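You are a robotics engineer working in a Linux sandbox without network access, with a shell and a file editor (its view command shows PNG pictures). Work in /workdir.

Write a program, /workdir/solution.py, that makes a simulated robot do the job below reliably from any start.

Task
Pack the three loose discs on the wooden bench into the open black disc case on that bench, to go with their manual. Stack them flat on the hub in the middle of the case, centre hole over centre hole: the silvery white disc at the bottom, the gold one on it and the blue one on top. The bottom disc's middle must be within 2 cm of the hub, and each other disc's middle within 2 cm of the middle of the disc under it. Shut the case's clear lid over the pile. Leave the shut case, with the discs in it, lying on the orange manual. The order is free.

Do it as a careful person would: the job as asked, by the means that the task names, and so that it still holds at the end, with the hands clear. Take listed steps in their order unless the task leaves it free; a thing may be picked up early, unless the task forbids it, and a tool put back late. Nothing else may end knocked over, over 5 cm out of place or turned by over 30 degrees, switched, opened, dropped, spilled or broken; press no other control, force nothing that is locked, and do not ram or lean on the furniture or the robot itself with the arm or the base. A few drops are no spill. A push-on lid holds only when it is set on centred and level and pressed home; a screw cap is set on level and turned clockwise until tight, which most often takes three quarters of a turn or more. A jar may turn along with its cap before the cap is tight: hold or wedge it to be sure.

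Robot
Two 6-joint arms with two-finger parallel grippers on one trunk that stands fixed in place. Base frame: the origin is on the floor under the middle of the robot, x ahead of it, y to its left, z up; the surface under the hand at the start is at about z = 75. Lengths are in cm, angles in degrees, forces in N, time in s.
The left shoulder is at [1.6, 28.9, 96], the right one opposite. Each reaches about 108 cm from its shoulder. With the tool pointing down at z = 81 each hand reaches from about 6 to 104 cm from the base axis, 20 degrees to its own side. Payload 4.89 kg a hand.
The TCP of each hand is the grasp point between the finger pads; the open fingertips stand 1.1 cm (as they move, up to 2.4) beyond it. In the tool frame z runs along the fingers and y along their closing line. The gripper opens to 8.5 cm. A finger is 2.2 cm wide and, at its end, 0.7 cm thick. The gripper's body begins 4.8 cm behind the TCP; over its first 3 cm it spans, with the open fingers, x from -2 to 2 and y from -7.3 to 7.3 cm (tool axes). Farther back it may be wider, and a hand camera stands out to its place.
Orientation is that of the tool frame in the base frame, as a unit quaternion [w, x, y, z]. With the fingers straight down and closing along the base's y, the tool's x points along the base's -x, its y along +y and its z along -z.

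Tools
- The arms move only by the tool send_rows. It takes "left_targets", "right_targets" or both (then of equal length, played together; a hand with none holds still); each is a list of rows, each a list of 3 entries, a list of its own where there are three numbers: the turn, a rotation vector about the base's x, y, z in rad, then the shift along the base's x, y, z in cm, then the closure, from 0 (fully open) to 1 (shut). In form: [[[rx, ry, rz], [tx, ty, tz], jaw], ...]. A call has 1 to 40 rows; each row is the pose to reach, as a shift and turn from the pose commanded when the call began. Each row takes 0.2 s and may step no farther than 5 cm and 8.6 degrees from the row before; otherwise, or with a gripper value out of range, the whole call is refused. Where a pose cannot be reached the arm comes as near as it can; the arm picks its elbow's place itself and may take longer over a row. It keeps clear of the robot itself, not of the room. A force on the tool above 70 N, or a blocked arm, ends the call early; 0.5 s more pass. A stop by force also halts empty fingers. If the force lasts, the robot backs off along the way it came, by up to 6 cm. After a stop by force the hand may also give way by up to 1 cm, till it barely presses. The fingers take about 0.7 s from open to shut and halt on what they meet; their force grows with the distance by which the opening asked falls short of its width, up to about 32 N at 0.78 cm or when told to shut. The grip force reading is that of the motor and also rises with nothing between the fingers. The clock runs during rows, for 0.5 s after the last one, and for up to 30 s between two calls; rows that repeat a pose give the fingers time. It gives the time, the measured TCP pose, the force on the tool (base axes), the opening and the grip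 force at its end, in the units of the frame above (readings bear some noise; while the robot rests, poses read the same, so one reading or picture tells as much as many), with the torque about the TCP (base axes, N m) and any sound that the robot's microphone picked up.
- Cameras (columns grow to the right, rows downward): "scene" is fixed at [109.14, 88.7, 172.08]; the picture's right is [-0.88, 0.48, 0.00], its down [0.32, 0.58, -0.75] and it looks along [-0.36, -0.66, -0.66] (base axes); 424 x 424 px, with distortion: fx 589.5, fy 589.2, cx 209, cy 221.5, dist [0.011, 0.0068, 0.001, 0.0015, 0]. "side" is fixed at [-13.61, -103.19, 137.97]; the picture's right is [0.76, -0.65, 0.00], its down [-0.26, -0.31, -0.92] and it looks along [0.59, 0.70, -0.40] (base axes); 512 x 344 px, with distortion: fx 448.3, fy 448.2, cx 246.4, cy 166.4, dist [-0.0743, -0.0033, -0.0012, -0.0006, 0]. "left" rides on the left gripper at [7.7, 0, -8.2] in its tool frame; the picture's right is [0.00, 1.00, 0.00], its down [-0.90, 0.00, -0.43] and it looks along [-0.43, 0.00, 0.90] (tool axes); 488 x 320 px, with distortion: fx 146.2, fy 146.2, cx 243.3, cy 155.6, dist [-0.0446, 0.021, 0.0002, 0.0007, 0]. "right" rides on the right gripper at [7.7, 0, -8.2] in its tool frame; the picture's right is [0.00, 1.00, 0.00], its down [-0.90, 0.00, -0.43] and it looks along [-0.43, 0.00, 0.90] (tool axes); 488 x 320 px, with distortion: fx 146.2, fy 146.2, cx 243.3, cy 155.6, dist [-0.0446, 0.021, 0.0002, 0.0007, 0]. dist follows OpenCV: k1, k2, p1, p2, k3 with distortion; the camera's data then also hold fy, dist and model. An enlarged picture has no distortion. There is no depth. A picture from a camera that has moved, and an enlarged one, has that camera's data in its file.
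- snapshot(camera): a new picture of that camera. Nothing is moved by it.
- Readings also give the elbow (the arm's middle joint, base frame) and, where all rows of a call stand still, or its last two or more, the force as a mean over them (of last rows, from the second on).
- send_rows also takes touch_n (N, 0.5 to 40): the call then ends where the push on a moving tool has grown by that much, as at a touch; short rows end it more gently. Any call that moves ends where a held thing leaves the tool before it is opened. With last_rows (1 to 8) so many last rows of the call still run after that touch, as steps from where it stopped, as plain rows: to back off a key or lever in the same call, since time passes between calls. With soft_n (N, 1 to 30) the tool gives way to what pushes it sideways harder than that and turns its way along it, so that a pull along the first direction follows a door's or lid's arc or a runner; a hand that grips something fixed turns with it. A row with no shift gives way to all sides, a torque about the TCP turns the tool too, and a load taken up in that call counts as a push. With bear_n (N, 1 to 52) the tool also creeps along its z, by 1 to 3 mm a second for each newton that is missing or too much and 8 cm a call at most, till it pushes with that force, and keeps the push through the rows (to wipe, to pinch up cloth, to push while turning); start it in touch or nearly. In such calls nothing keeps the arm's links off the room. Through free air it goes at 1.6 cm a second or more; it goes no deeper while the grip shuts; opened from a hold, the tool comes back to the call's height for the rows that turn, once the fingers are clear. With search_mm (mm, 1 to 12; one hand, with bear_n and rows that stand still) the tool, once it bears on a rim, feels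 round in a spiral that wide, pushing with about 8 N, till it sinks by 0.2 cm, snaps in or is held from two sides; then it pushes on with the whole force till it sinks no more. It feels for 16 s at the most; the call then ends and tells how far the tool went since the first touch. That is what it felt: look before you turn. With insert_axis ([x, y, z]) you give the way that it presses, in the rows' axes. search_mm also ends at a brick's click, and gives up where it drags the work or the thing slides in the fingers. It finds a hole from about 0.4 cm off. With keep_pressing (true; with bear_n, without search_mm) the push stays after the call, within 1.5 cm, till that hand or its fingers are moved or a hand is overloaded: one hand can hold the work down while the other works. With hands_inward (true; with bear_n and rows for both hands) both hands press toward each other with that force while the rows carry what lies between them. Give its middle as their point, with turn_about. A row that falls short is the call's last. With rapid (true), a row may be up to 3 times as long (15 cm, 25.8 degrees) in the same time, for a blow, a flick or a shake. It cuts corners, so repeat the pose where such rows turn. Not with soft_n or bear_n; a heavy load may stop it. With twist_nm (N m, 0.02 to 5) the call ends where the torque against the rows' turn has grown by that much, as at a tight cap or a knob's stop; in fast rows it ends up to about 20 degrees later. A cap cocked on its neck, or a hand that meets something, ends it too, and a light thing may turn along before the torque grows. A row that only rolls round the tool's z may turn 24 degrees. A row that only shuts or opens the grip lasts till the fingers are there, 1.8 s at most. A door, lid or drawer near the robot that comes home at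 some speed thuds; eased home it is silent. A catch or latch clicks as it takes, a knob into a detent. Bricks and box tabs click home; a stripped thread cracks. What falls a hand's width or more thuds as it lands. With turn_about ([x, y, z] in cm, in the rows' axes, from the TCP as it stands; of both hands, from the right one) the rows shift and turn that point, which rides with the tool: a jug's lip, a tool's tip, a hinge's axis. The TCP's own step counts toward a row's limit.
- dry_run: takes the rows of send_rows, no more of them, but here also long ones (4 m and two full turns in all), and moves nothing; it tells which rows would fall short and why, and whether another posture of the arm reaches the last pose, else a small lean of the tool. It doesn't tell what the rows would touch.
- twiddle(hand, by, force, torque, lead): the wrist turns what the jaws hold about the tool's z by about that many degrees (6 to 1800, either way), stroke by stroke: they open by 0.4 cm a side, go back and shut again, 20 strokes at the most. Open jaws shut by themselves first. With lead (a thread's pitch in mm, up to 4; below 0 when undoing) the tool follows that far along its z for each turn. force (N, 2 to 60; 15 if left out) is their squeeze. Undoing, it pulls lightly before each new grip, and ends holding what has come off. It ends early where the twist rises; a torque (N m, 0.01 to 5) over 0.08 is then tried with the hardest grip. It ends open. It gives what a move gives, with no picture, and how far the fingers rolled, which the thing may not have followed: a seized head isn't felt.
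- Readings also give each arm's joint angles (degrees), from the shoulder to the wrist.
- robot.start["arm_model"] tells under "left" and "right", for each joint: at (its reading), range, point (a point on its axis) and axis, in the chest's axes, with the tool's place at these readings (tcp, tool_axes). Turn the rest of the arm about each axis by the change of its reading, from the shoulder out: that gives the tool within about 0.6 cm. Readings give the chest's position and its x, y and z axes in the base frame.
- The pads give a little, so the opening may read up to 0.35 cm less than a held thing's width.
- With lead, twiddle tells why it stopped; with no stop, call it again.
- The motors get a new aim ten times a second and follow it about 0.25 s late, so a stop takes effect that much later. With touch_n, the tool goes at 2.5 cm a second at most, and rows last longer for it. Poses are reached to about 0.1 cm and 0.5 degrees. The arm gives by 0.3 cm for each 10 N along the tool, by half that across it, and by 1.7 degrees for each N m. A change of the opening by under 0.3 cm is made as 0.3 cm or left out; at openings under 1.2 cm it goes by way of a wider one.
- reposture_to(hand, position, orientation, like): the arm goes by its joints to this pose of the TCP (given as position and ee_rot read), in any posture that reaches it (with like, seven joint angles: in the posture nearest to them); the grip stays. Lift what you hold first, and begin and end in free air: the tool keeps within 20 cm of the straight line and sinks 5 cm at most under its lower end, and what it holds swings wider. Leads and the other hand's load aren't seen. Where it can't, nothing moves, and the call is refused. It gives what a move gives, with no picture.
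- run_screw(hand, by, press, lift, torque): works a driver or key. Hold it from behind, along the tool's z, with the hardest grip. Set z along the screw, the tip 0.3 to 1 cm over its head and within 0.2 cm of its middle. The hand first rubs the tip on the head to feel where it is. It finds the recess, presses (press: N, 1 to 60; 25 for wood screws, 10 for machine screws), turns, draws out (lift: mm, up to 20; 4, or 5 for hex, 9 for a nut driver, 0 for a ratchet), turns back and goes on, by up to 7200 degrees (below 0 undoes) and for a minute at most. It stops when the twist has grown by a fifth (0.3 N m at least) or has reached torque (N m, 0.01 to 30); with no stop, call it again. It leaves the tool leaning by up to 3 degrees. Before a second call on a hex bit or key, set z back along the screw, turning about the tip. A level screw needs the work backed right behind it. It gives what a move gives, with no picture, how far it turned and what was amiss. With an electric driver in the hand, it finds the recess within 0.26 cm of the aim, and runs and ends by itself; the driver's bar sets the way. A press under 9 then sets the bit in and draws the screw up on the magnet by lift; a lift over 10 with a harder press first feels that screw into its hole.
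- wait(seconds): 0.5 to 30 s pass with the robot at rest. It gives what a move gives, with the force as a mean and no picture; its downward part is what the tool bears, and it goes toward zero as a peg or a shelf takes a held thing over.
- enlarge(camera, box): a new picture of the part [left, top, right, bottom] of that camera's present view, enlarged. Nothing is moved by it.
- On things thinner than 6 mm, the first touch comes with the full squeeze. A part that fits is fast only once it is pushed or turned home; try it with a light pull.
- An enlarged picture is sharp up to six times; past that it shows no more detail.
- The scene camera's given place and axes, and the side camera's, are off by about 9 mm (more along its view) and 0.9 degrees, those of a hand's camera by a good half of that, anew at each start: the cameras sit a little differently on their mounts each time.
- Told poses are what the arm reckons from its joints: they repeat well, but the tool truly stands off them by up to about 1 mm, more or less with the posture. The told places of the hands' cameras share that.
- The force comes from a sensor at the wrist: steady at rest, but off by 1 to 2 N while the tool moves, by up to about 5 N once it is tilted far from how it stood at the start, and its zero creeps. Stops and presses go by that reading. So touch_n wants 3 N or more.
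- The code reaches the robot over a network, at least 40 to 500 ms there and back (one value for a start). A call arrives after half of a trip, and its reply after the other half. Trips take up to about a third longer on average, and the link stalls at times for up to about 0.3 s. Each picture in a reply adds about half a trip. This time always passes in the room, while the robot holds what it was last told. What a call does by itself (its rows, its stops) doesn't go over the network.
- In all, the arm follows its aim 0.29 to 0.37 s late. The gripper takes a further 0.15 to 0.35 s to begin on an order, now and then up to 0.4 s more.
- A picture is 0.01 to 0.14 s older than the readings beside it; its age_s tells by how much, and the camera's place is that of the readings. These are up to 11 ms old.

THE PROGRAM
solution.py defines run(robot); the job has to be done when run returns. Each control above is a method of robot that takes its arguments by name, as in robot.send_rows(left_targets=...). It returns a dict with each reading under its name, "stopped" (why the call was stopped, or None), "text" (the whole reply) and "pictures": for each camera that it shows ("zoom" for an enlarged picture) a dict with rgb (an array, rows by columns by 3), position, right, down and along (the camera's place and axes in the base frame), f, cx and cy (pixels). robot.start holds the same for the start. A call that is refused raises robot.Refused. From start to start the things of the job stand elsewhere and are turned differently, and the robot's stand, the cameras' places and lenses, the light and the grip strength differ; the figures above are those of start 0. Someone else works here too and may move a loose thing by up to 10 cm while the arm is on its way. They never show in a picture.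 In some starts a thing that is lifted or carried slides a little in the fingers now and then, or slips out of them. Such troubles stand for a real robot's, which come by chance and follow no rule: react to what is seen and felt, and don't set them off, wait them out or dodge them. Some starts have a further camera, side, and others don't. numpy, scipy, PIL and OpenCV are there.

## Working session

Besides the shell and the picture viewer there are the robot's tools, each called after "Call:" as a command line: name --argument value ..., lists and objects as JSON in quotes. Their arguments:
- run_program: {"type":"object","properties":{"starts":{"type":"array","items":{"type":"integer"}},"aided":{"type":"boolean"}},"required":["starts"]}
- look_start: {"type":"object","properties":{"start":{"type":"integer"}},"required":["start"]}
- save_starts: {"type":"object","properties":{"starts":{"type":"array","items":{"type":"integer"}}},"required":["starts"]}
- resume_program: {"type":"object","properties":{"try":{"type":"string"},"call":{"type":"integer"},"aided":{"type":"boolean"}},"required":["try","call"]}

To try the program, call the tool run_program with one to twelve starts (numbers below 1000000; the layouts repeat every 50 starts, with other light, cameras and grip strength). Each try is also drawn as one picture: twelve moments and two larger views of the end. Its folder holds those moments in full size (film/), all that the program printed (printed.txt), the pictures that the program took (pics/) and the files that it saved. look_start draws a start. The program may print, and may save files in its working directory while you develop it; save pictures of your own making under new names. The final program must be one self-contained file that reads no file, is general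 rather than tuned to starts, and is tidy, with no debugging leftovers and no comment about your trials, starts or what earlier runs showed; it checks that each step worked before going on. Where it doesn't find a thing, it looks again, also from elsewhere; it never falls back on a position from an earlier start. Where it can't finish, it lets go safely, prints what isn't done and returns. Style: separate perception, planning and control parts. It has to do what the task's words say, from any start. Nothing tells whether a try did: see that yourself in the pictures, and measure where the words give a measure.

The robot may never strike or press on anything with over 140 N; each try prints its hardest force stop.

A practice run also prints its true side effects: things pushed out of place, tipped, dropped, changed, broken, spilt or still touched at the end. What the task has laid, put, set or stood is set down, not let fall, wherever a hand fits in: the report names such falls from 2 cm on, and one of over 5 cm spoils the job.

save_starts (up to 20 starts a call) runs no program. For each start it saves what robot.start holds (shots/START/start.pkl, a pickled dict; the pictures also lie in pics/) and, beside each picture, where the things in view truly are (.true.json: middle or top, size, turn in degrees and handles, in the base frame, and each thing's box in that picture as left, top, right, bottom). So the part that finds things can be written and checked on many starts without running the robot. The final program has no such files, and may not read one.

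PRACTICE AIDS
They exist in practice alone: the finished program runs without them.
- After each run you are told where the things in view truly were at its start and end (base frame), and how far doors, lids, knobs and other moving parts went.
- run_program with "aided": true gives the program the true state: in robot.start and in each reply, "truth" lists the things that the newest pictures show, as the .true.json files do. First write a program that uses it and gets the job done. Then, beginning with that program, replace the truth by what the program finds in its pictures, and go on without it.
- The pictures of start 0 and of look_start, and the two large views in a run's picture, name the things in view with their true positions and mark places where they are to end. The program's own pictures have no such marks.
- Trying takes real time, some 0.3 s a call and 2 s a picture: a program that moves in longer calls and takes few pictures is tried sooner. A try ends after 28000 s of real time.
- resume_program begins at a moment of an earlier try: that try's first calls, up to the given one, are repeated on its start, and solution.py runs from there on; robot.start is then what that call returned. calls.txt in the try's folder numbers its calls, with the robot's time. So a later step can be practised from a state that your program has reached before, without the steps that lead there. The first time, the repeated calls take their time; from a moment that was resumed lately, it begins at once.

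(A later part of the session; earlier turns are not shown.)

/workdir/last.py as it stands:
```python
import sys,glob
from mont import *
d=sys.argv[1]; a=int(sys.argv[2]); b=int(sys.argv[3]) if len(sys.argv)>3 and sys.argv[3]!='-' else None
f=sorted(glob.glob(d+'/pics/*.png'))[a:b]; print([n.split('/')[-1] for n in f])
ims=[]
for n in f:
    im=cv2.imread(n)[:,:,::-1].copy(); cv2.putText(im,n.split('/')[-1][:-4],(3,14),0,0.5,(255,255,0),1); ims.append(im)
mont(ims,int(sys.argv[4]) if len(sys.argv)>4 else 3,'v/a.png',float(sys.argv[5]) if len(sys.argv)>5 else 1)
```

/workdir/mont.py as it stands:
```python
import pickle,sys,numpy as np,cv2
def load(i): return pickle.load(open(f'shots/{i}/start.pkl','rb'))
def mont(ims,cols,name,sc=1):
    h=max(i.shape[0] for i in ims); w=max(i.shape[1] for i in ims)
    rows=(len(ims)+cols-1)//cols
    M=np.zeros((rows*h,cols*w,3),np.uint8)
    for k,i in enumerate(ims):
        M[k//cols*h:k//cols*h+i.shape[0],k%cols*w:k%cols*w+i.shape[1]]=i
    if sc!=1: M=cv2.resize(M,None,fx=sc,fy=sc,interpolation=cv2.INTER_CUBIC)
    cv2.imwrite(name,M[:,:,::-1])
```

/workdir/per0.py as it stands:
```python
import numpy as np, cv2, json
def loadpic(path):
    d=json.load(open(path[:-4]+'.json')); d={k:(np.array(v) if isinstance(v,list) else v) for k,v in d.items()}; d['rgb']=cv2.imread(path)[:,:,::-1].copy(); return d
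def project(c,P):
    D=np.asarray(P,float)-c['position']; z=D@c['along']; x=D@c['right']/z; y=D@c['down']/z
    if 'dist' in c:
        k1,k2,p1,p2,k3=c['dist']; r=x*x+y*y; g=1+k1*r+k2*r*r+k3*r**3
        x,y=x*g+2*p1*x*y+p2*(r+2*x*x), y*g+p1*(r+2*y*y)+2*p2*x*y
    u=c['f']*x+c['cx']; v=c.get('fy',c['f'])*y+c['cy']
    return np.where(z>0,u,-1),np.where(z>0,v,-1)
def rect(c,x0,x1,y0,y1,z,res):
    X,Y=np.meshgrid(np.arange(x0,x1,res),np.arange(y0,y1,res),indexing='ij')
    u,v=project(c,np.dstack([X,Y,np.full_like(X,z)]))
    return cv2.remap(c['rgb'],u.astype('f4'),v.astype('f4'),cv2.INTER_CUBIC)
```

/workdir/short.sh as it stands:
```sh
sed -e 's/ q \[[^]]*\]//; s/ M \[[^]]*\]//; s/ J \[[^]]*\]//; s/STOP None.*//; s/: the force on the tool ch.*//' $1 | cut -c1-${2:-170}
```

Call:
resume_program --try "007_start0" --call 136 --aided true

```text
start 0: the program ran to its end; ended at 268 s after 31 calls; force stops 0; side effects: none; picture: runs/008_start0/film.png
truly, at the start (base frame, cm): blank silver disc middle [63.4, 2.6, 75.1], turned -3.0 degrees; silver disc case top [65.0, -20.9, 75.4], turned 109.0 degrees; blank gold disc middle [75.5, 21.0, 75.1], turned 2.0 degrees; library disc middle [69.8, 38.0, 75.1], turned -93.0 degrees; silver disc case lid middle [66.8, -28.4, 82.6], turned to 100.0 degrees (shut 0.0, open 120.0); silver disc case middle [65.1, -21.4, 75.4], turned 104.0 degrees; manual middle [60.7, -45.0, 75.8], turned -90.0 degrees; tape volume knob middle [83.5, 18.3, 77.9], turned to 135.0 degrees (shut 0.0, open 270.0); tape stop key middle [86.3, 19.3, 80.2], slid to -0.0 (shut 0.0, open 0.4); tape play key middle [86.3, 23.5, 80.2], slid to -0.0 (shut 0.0, open 0.4); tape rewind key middle [86.3, 27.7, 80.2], slid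 to -0.0 (shut 0.0, open 0.4); low d piano key middle [88.2, 6.1, 78.0], turned to -0.0 degrees (shut 0.0, open 4.0); low c piano key middle [88.8, 8.4, 78.0], turned to -0.0 degrees (shut 0.0, open 4.0); low e piano key middle [88.8, 3.7, 78.0], turned to -0.0 degrees (shut 0.0, open 4.0); low f piano key middle [88.8, 1.8, 78.0], turned to -0.0 degrees (shut 0.0, open 4.0); low g piano key middle [88.2, -0.5, 78.0], turned to -0.0 degrees (shut 0.0, open 4.0)
truly, at the end (base frame, cm): silver disc case top [60.2, -45.0, 77.0], turned -172.0 degrees; blank gold disc middle [60.2, -45.0, 77.2], turned 13.0 degrees; library disc middle [59.2, -45.2, 77.4], turned -87.0 degrees; silver disc case lid middle [59.9, -45.0, 77.6], turned to 0.5 degrees (shut 0.0, open 120.0); silver disc case middle [60.7, -45.0, 77.0], turned -177.0 degrees; manual middle [60.7, -45.0, 75.8], turned -90.0 degrees; rechargeable battery middle [86.0, -32.5, 75.7], turned -85.0 degrees; battery charger middle [89.7, -41.0, 76.4], turned -90.0 degrees; trinket dish middle [90.0, -52.0, 76.2], turned -90.0 degrees; rechargeable battery middle [90.0, -32.5, 75.7], turned -97.0 degrees; tape volume knob middle [83.5, 18.3, 77.9], turned to 135.0 degrees (shut 0.0, open 270.0); tape play key middle [86.3, 23.5, 80.2], slid to -0.0 (shut 0.0, open 0.4); tape rewind key middle [86.3, 27.7, 80.2], slid to -0.0 (shut 0.0, open 0.4); tape stop key middle [86.3, 19.3, 80.2], slid to -0.0 (shut 0.0, open 0.4); metronome arm middle [99.0, -52.5, 88.5], turned to 0.0 degrees (shut 0.0, open 35.0); top c piano key middle [89.2, -22.3, 78.0], turned to -0.0 degrees (shut 0.0, open 4.0)
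truly, parts that move: silver disc case lid turns from 0 (shut) to 120 (open) degrees: 100 at the start, 0.4 to 100.9 on the way, 0.5 at the end; tape volume knob turns from 0 (shut) to 270 (open) degrees: 135 at the start, 135 to 135 on the way, 135 at the end; tape stop key slides from 0 (shut) to 4 (open) mm: -0 at the start, -0 to -0 on the way, -0 at the end; tape play key slides from 0 (shut) to 4 (open) mm: -0 at the start, -0 to -0 on the way, -0 at the end; tape rewind key slides from 0 (shut) to 4 (open) mm: -0 at the start, -0 to -0 on the way, -0 at the end; low d piano key turns from 0 (shut) to 4 (open) degrees: -0 at the start, -0 to -0 on the way, -0 at the end; low c piano key turns from 0 (shut) to 4 (open) degrees: -0 at the start, -0 to -0 on the way, -0 at the end; low e piano key turns from 0 (shut) to 4 (open) degrees: -0 at the start, -0 to -0 on the way, -0 at the end
sc case [58.1, -44.9, 77.0] -179.0 0 None
   TRUTH silver disc case lid [57.3, -44.9, 77.6] None None 0.5
   TRUTH manual [60.7, -45.0, 75.8] -90.0 90 None
go 2.0s left t 252.1 p [54.94, 25.03, 100.07] q [0.0, 0.027, 1.0, -0.001] F [0.5, -1.2, 0.0] M [0.18, 0.06, 0.0] w 8.53 g 0.1 J [4.1, 4.7, 0.0, 106.4, 111.1, 89.9, 0.9] STOP None []
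go 2.0s right t 254.6 p [48.49, -53.96, 99.15] q [0.269, 0.269, 0.653, 0.655] F [3.6, -8.2, 1.0] M [-0.11, 0.17, 1.26] w 2.52 g 0.2 J [-69.1, 12.6, 0.0, 123.7, 46.2, 24.5, -90.0] STOP None []
repost right t 256.9 p [55.05, -44.98, 99.97] q [-0.003, -0.002, 1.0, -0.002] F [0.2, 0.3, -0.5] M [-0.05, 0.01, 0.01] w 2.52 g 0.0 J [-19.2, 1.2, 0.0, 110.2, 111.2, 90.3, -19.3] STOP None []
go 0.8s right t 258.6 p [59.98, -44.99, 91.99] q [0.001, -0.002, 1.0, -0.002] F [0.8, 0.4, 0.3] M [-0.07, 0.09, 0.03] w 8.53 g 0.0 J [-17.4, 12.8, 0.0, 110.1, 123.0, 90.2, -17.6] STOP None []
   TRUTH silver disc case [58.1, -44.9, 77.0] -179.0 0 None
   TRUTH silver disc case lid [57.3, -44.9, 77.6] None None 0.5
go 1.0s right t 260.6 p [58.56, -44.94, 79.66] q [0.0, 0.003, 1.0, 0.003] F [0.6, 0.3, -0.3] M [-0.05, 0.06, 0.03] w 8.53 g 0.0 J [-18.1, 23.6, 0.0, 118.8, 142.3, 89.6, -17.8] STOP None []
go 1.3s right t 262.1 p [58.59, -44.94, 78.77] q [-0.001, 0.003, 1.0, 0.002] F [0.5, 1.3, 1.9] M [-0.13, 0.03, 0.02] w 8.53 g 0.2 J [-18.1, 24.7, 0.0, 119.0, 143.6, 89.8, -17.8] STOP stopped in row 4 (right hand): the force on the tool changed by as much as was asked; the commanded pose now lies on the row's line, as far along as the tool got []
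go 2.1s right t 263.6 p [58.59, -44.95, 78.75] q [0.0, 0.003, 1.0, 0.002] F [0.2, 0.8, 3.5] M [-0.18, 0.04, 0.0] w 8.53 g 0.5 J [-18.0, 24.8, 0.0, 119.0, 143.7, 89.9, -17.7] STOP None []
go 4.4s right t 266.3 p [61.39, -45.09, 78.75] q [-0.001, 0.003, 1.0, 0.001] F [-1.0, -0.3, 3.3] M [-0.18, 0.06, -0.02] w 8.53 g 0.3 J [-17.2, 27.5, 0.0, 114.2, 141.5, 89.9, -16.9] STOP None []
   TRUTH silver disc case [60.6, -45.0, 77.0] -177.0 0 None
   TRUTH silver disc case lid [59.9, -45.0, 77.6] None None 0.5
   TRUTH manual [60.7, -45.0, 75.8] -90.0 90 None
go 3.0s right t 268.2 p [61.43, -45.01, 93.64] q [0.0, 0.003, 1.0, 0.003] F [-0.1, 0.4, -0.7] M [-0.05, -0.02, 0.02] w 8.53 g 0.2 J [-17.2, 13.4, 0.0, 106.4, 119.7, 89.7, -17.0] STOP None []
   TRUTH silver disc case [60.7, -45.0, 77.0] -177.0 0 None
   TRUTH silver disc case lid [59.9, -45.0, 77.6] None None 0.5
   TRUTH library disc [59.2, -45.2, 77.4] -87.0 1 None
```

```bash
cd /workdir; grep -v 'case lid' runs/008_start0/printed.txt | sed -e 's/ q \[[^]]*\]//; s/STOP None.*//; s/: the force on the tool ch.*//' | head -27; python3 last.py runs/008_start0 -8 - 3 1.2
```

```text
   TRUTH silver disc case [64.7, -15.5, 75.4] -177.0 0 None
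go 1.6s left t 221.8 p [65.17, -15.51, 78.02] F [0.7, -0.4, 0.2] M [0.05, 0.1, 0.02] w 8.53 g 0.1 J [34.8, 57.6, 0.0, 57.4, 114.9, 89.8, 34.8] 
go 1.9s left t 223.3 p [65.23, -15.53, 77.09] F [0.1, -0.8, 0.5] M [0.15, 0.04, 0.0] w 8.53 g 0.5 J [34.8, 58.4, 0.0, 57.3, 115.6, 89.8, 34.8] STOP stopped in row 4 (left hand)
go 3.0s left t 224.8 p [65.24, -15.54, 77.06] F [-1.5, 0.2, 6.9] M [0.19, 0.04, 0.0] w 8.55 g 0.1 J [34.8, 58.4, 0.0, 57.3, 115.6, 89.9, 34.8] 
go 5.1s left t 227.7 p [60.05, -15.58, 77.07] F [1.6, -0.4, 5.6] M [0.1, 0.05, -0.01] w 8.53 g 0.3 J [37.0, 53.4, 0.0, 67.4, 120.9, 90.0, 34.4] 
   TRUTH silver disc case [59.5, -15.5, 75.4] -179.0 0 None
go 1.7s left t 229.8 p [59.95, -15.49, 94.74] F [0.1, -0.7, 0.1] M [0.09, 0.02, 0.01] w 8.53 g 0.1 J [37.0, 43.6, 0.0, 58.0, 101.5, 90.0, 33.9] 
   TRUTH silver disc case [59.5, -15.5, 75.4] -179.0 0 None
go 1.7s right t 231.6 p [49.83, -24.48, 75.61] F [4.0, -8.4, 0.3] M [-0.05, 0.11, 1.32] w 2.99 g 0.0 J [-29.2, 49.3, 0.0, 144.2, 103.6, -15.9, -89.9] 
go 1.5s right t 233.6 p [52.7, -21.7, 75.59] F [3.0, -8.5, 0.9] M [-0.12, 0.18, 1.22] w 2.99 g 0.1 J [-20.5, 47.9, 0.0, 139.4, 97.3, -24.6, -89.9] 
go 2.8s right t 235.4 p [52.71, -21.71, 75.58] F [2.9, -8.0, 1.0] M [-0.15, 0.22, 1.15] w 1.13 g 31.8 J [-20.7, 47.9, 0.0, 139.1, 96.8, -23.9, -90.1] 
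   TRUTH silver disc case [59.5, -15.5, 75.4] -179.0 0 None
go 5.8s right t 237.3 p [52.71, -21.61, 77.84] F [4.0, -8.3, -0.8] M [-0.12, 0.2, 1.3] w 1.13 g 31.3 J [-20.6, 43.0, 0.0, 140.2, 92.8, -24.1, -90.3] 
   TRUTH silver disc case [59.5, -15.4, 77.7] -179.0 0 None
w right t 238.6 p [52.71, -21.61, 77.84] F [3.8, -8.5, -0.6] M [-0.13, 0.22, 1.3] w 1.13 g 31.7 J [-20.6, 43.0, 0.0, 140.2, 92.8, -24.1, -90.3] 
   TRUTH manual [60.7, -45.0, 75.8] -90.0 90 None
go 9.5s right t 242.9 p [51.31, -51.2, 77.89] F [4.0, -7.9, -0.1] M [-0.18, 0.27, 1.27] w 1.13 g 30.8 J [-63.3, 44.1, 0.0, 126.0, 80.2, 18.6, -89.8] 
   TRUTH silver disc case [58.1, -44.9, 77.6] -179.0 0 None
go 3.2s right t 244.8 p [51.31, -51.13, 77.15] F [3.8, -8.9, 2.6] M [-0.12, 0.19, 1.29] w 1.13 g 31.9 J [-63.2, 45.4, 0.0, 125.7, 80.7, 18.6, -90.3] STOP stopped in row 6 (right hand)
   TRUTH silver disc case [58.0, -44.9, 77.0] -179.0 0 None
go 1.5s right t 246.7 p [51.31, -51.13, 77.15] F [3.6, -8.8, 1.0] M [-0.11, 0.18, 1.32] w 2.52 g 0.1 J [-63.3, 45.4, 0.0, 125.7, 80.7, 18.6, -90.2] 
   TRUTH silver disc case [58.1, -44.9, 77.0] -179.0 0 None
go 0.9s right t 248.4 p [48.51, -54.0, 77.2] F [3.8, -8.2, 1.2] M [-0.12, 0.22, 1.28] w 2.52 g 0.1 J [-69.1, 45.4, 0.0, 125.6, 80.6, 24.5, -90.2] 
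   TRUTH silver disc case [58.1, -44.9, 77.0] -179.0 0 None
   TRUTH manual [60.7, -45.0, 75.8] -90.0 90 None
go 2.0s left t 252.1 p [54.94, 25.03, 100.07] F [0.5, -1.2, 0.0] M [0.18, 0.06, 0.0] w 8.53 g 0.1 J [4.1, 4.7, 0.0, 106.4, 111.1, 89.9, 0.9] 
go 2.0s right t 254.6 p [48.49, -53.96, 99.15] F [3.6, -8.2, 1.0] M [-0.11, 0.17, 1.26] w 2.52 g 0.2 J [-69.1, 12.6, 0.0, 123.7, 46.2, 24.5, -90.0] 
['169_zoom.png', '171_left.png', '178_zoom.png', '185_left.png', '186_zoom.png', '188_left.png', '197_zoom.png', '204_zoom.png']
```

View /workdir/v/a.png

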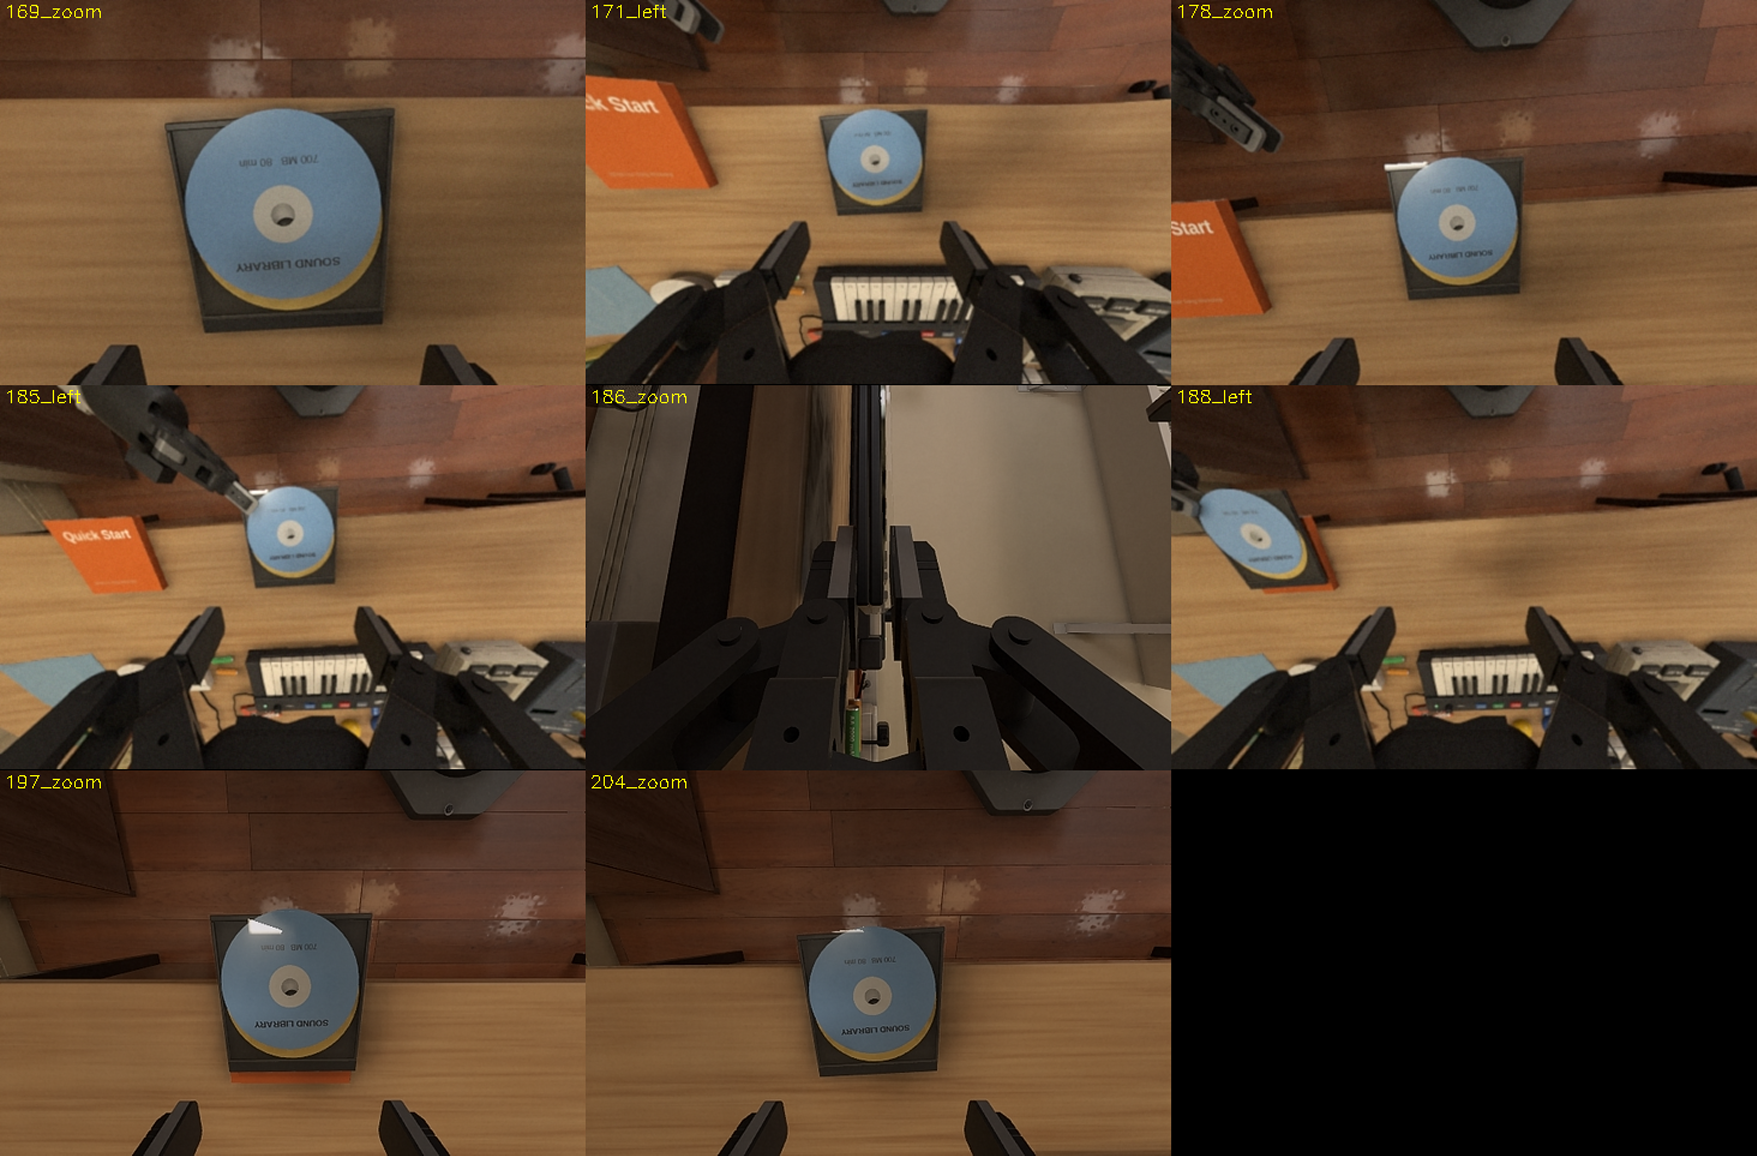

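Call:
save_starts --starts '[50,51,52,53,54,55,56,57,58,59,60,61,62,63,64,65,66,67,68,69]'

```text
shots/50: start.pkl, pics/000_scene.true.json, pics/000_right.true.json, pics/000_left.true.json, pics/000_side.true.json
shots/51: start.pkl, pics/000_scene.true.json, pics/000_right.true.json, pics/000_left.true.json, pics/000_side.true.json
shots/52: start.pkl, pics/000_scene.true.json, pics/000_right.true.json, pics/000_left.true.json, pics/000_side.true.json
shots/53: start.pkl, pics/000_scene.true.json, pics/000_right.true.json, pics/000_left.true.json, pics/000_side.true.json
shots/54: start.pkl, pics/000_scene.true.json, pics/000_right.true.json, pics/000_left.true.json, pics/000_side.true.json
shots/55: start.pkl, pics/000_scene.true.json, pics/000_right.true.json, pics/000_left.true.json, pics/000_side.true.json
shots/56: start.pkl, pics/000_scene.true.json, pics/000_right.true.json, pics/000_left.true.json, pics/000_side.true.json
shots/57: start.pkl, pics/000_scene.true.json, pics/000_right.true.json, pics/000_left.true.json, pics/000_side.true.json
shots/58: start.pkl, pics/000_scene.true.json, pics/000_right.true.json, pics/000_left.true.json, pics/000_side.true.json
shots/59: start.pkl, pics/000_scene.true.json, pics/000_right.true.json, pics/000_left.true.json, pics/000_side.true.json
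shots/60: start.pkl, pics/000_scene.true.json, pics/000_right.true.json, pics/000_left.true.json, pics/000_side.true.json
shots/61: start.pkl, pics/000_scene.true.json, pics/000_right.true.json, pics/000_left.true.json, pics/000_side.true.json
shots/62: start.pkl, pics/000_scene.true.json, pics/000_right.true.json, pics/000_left.true.json, pics/000_side.true.json
shots/63: start.pkl, pics/000_scene.true.json, pics/000_right.true.json, pics/000_left.true.json, pics/000_side.true.json
shots/64: start.pkl, pics/000_scene.true.json, pics/000_right.true.json, pics/000_left.true.json, pics/000_side.true.json
shots/65: start.pkl, pics/000_scene.true.json, pics/000_right.true.json, pics/000_left.true.json, pics/000_side.true.json
shots/66: start.pkl, pics/000_scene.true.json, pics/000_right.true.json, pics/000_left.true.json, pics/000_side.true.json
shots/67: start.pkl, pics/000_scene.true.json, pics/000_right.true.json, pics/000_left.true.json, pics/000_side.true.json
shots/68: start.pkl, pics/000_scene.true.json, pics/000_right.true.json, pics/000_left.true.json, pics/000_side.true.json
shots/69: start.pkl, pics/000_scene.true.json, pics/000_right.true.json, pics/000_left.true.json, pics/000_side.true.json
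```

Call:
save_starts --starts '[70,71,72,73,74,75,76,77,78,79,80,81,82,83,84,85,86,87,88,89]'

```text
shots/70: start.pkl, pics/000_scene.true.json, pics/000_right.true.json, pics/000_left.true.json, pics/000_side.true.json
shots/71: start.pkl, pics/000_scene.true.json, pics/000_right.true.json, pics/000_left.true.json, pics/000_side.true.json
shots/72: start.pkl, pics/000_scene.true.json, pics/000_right.true.json, pics/000_left.true.json, pics/000_side.true.json
shots/73: start.pkl, pics/000_scene.true.json, pics/000_right.true.json, pics/000_left.true.json, pics/000_side.true.json
shots/74: start.pkl, pics/000_scene.true.json, pics/000_right.true.json, pics/000_left.true.json, pics/000_side.true.json
shots/75: start.pkl, pics/000_scene.true.json, pics/000_right.true.json, pics/000_left.true.json, pics/000_side.true.json
shots/76: start.pkl, pics/000_scene.true.json, pics/000_right.true.json, pics/000_left.true.json, pics/000_side.true.json
shots/77: start.pkl, pics/000_scene.true.json, pics/000_right.true.json, pics/000_left.true.json, pics/000_side.true.json
shots/78: start.pkl, pics/000_scene.true.json, pics/000_right.true.json, pics/000_left.true.json, pics/000_side.true.json
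shots/79: start.pkl, pics/000_scene.true.json, pics/000_right.true.json, pics/000_left.true.json, pics/000_side.true.json
shots/80: start.pkl, pics/000_scene.true.json, pics/000_right.true.json, pics/000_left.true.json, pics/000_side.true.json
shots/81: start.pkl, pics/000_scene.true.json, pics/000_right.true.json, pics/000_left.true.json, pics/000_side.true.json
shots/82: start.pkl, pics/000_scene.true.json, pics/000_right.true.json, pics/000_left.true.json, pics/000_side.true.json
shots/83: start.pkl, pics/000_scene.true.json, pics/000_right.true.json, pics/000_left.true.json, pics/000_side.true.json
shots/84: start.pkl, pics/000_scene.true.json, pics/000_right.true.json, pics/000_left.true.json, pics/000_side.true.json
shots/85: start.pkl, pics/000_scene.true.json, pics/000_right.true.json, pics/000_left.true.json, pics/000_side.true.json
shots/86: start.pkl, pics/000_scene.true.json, pics/000_right.true.json, pics/000_left.true.json, pics/000_side.true.json
shots/87: start.pkl, pics/000_scene.true.json, pics/000_right.true.json, pics/000_left.true.json, pics/000_side.true.json
shots/88: start.pkl, pics/000_scene.true.json, pics/000_right.true.json, pics/000_left.true.json, pics/000_side.true.json
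shots/89: start.pkl, pics/000_scene.true.json, pics/000_right.true.json, pics/000_left.true.json, pics/000_side.true.json
```

```bash
cd /workdir; python3 -c "
from per0 import *
from mont import *
ids=list(range(40))+list(range(50,90))
for part in range(2):
  ims=[]
  for i in ids[part*40:part*40+40]:
    s=load(i); cam='left' if i%2 else 'right'
    im=rect(s['pictures'][cam],42,88,-62,62,75,0.28); cv2.putText(im,str(i),(5,18),0,0.6,(0,255,0),2)
    ims.append(im)
  mont(ims,4,'v/r%d.png'%part)
"
```

```text
(no output)
```

View /workdir/v/r0.png

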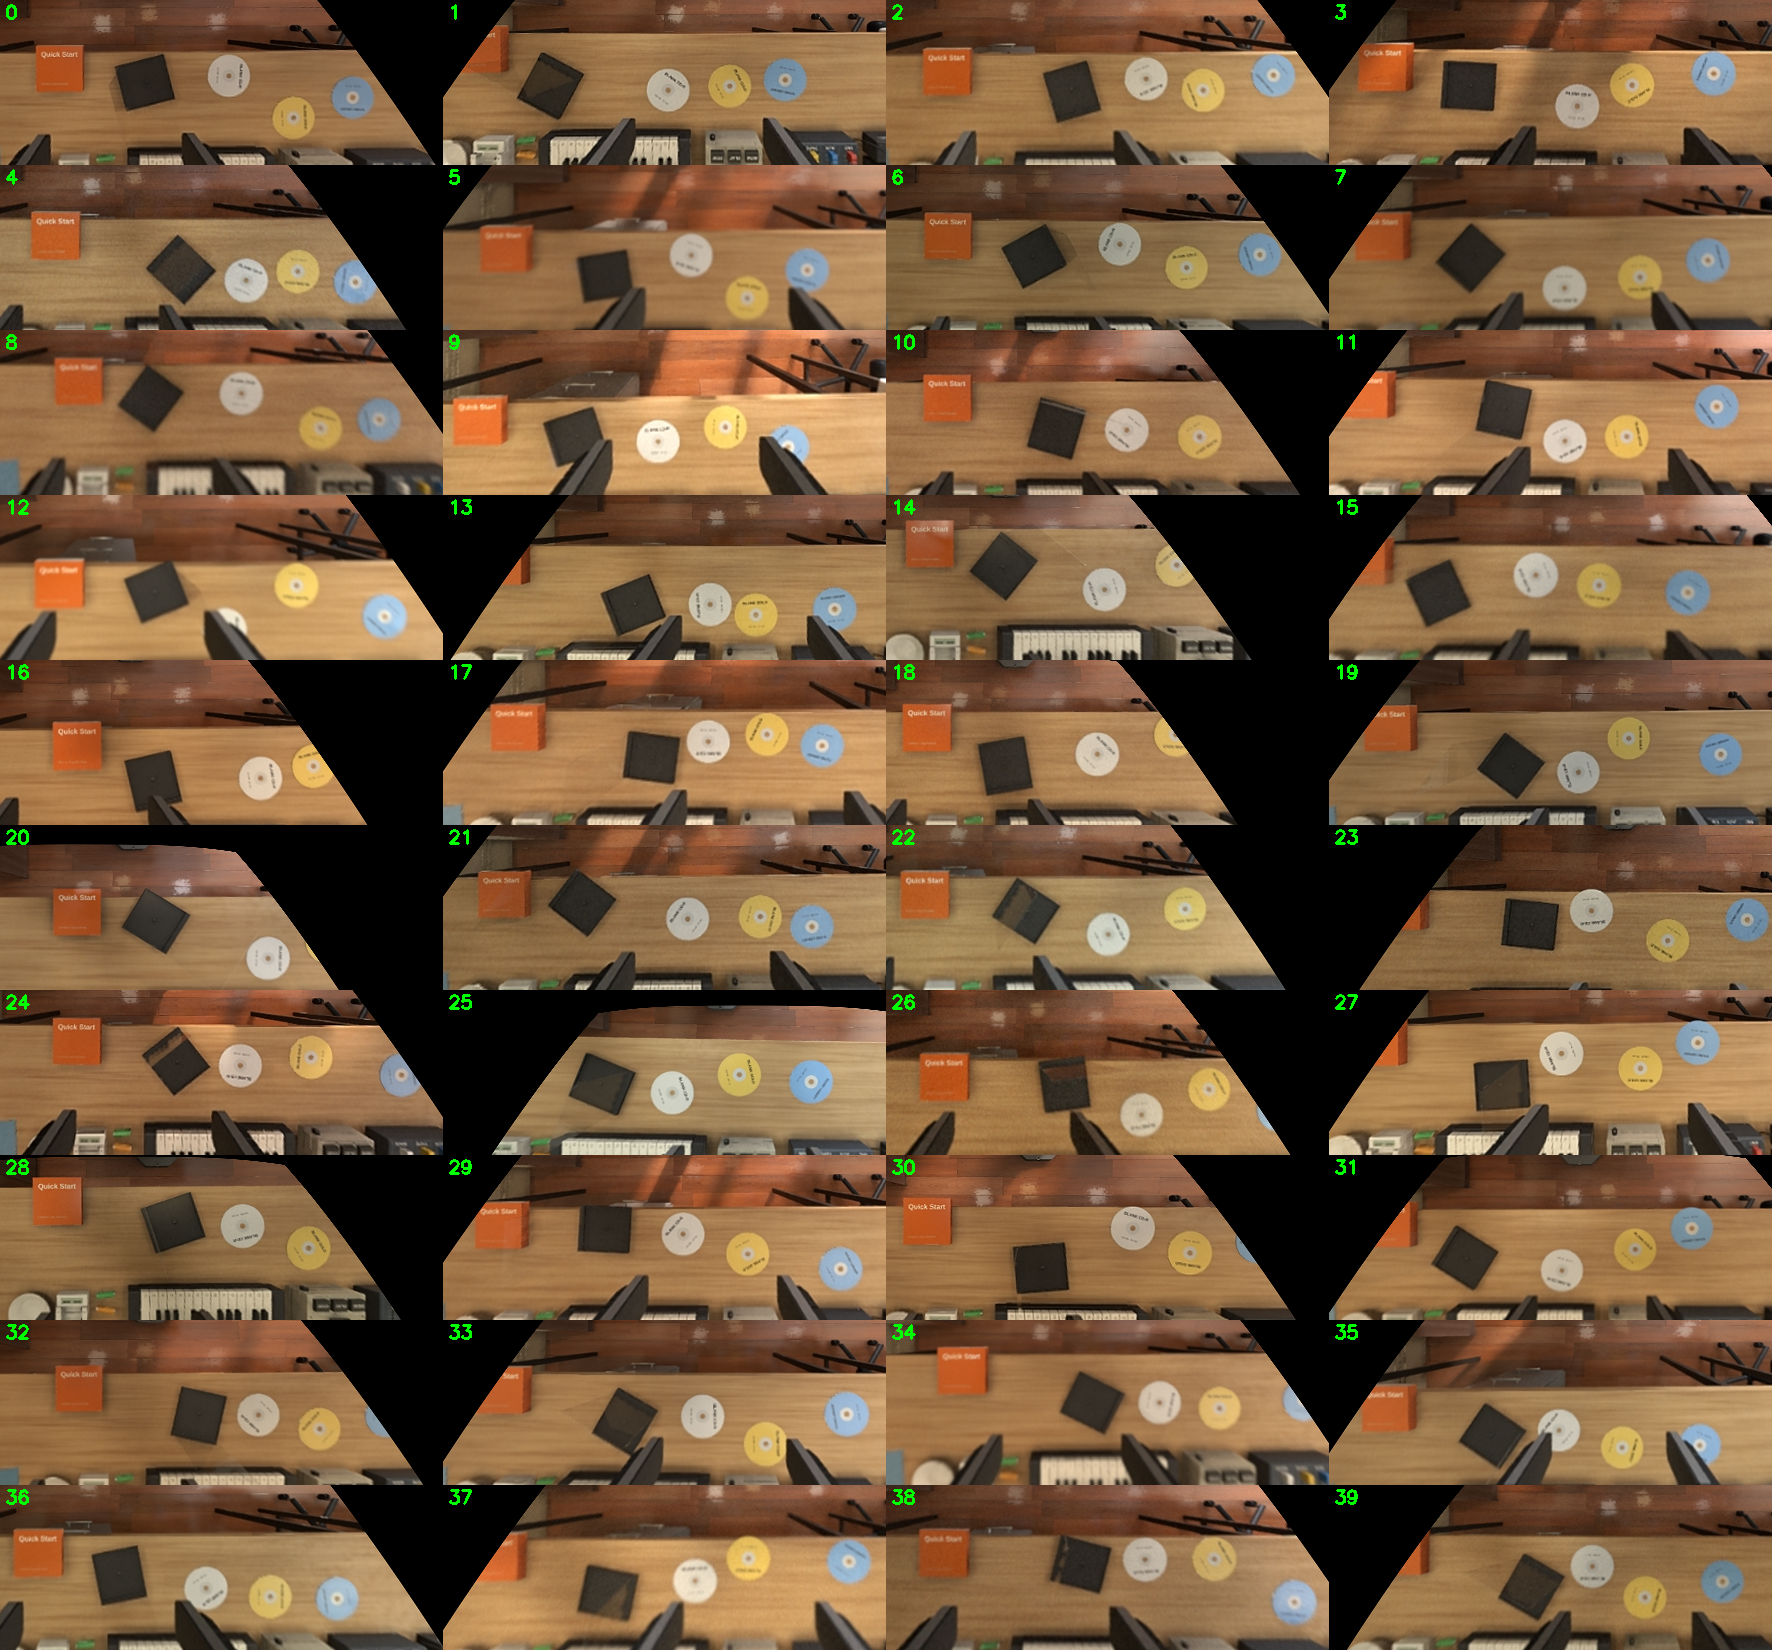

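```bash
cd /workdir; cat > tr.py <<'E'
import json,glob
def truth(i):
    T={}
    for f in glob.glob(f'shots/{i}/pics/*.true.json'):
        for t in json.load(open(f))['things']:
            if 'centre' in t: T[t['name']]=t
    return T
IDS=list(range(40))+list(range(50,90))
E
python3 -c "
from per0 import *
from mont import *
from tr import *
import collections
F=collections.defaultdict(list)
def samp(c,P):
    u,v=project(c,P); ok=(u>1)&(u<486)&(v>1)&(v<175)
    if ok.mean()<0.6: return None
    p=np.log(c['rgb'][v[ok].round().astype(int),u[ok].round().astype(int)]+8.)
    return np.median(np.c_[p[:,1],p[:,0]-p[:,1],p[:,1]-p[:,2]],0)
for i in IDS:
  s=load(i); T=truth(i); E=T['manual']['centre'][0]-4.3
  for cam in ('left','right'):
    c=s['pictures'][cam]; y0=c['position'][1]
    g=np.mgrid[E+2:E+10:1,y0-25:y0+25:1,75:76].reshape(3,-1).T; w=samp(c,g)
    if w is None: continue
    F['wood'].append(w)
    for dy in (-20,0,20):
      f=samp(c,np.mgrid[E-6:E-3:.5,y0+dy-4:y0+dy+4:1,75:76].reshape(3,-1).T)
      if f is not None: F['floor'].append(f-w)
    a=np.linspace(0,6.28,40)
    for n in ['blank silver disc','blank gold disc','library disc','manual','silver disc case']:
        f=samp(c,np.array(T[n]['centre'])+3.7*np.c_[np.cos(a),np.sin(a),0*a])
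        if f is not None: F[n].append(f-w)
np.set_printoptions(precision=2,suppress=True)
for n,v in F.items():
    v=np.array(v); print(n,len(v)); print(np.percentile(v,[0,3,50,97,100],axis=0).T)
"
```

```text
wood 160
[[4.37 4.46 4.79 5.08 5.21]
 [0.17 0.2  0.27 0.33 0.35]
 [0.33 0.35 0.41 0.47 0.49]]
floor 480
[[-1.11 -0.95 -0.58 -0.09  0.32]
 [-0.12  0.05  0.18  0.29  0.36]
 [-0.32 -0.21 -0.03  0.1   0.16]]
blank silver disc 125
[[ 0.19  0.24  0.43  0.76  0.88]
 [-0.24 -0.24 -0.21 -0.16 -0.13]
 [-0.36 -0.35 -0.31 -0.27 -0.25]]
library disc 87
[[ 0.02  0.05  0.24  0.52  0.61]
 [-0.47 -0.47 -0.43 -0.37 -0.35]
 [-0.56 -0.55 -0.52 -0.49 -0.47]]
manual 131
[[-0.47 -0.41 -0.2  -0.01  0.05]
 [ 0.37  0.4   0.43  0.46  0.49]
 [ 0.14  0.24  0.36  0.5   0.55]]
silver disc case 139
[[-1.16 -1.08 -0.84 -0.47 -0.31]
 [-0.22 -0.21 -0.17 -0.07 -0.06]
 [-0.32 -0.31 -0.26 -0.14 -0.11]]
blank gold disc 124
[[ 0.08  0.14  0.35  0.71  0.82]
 [-0.17 -0.14 -0.09 -0.03 -0.  ]
 [-0.06 -0.02  0.22  0.31  0.33]]
```

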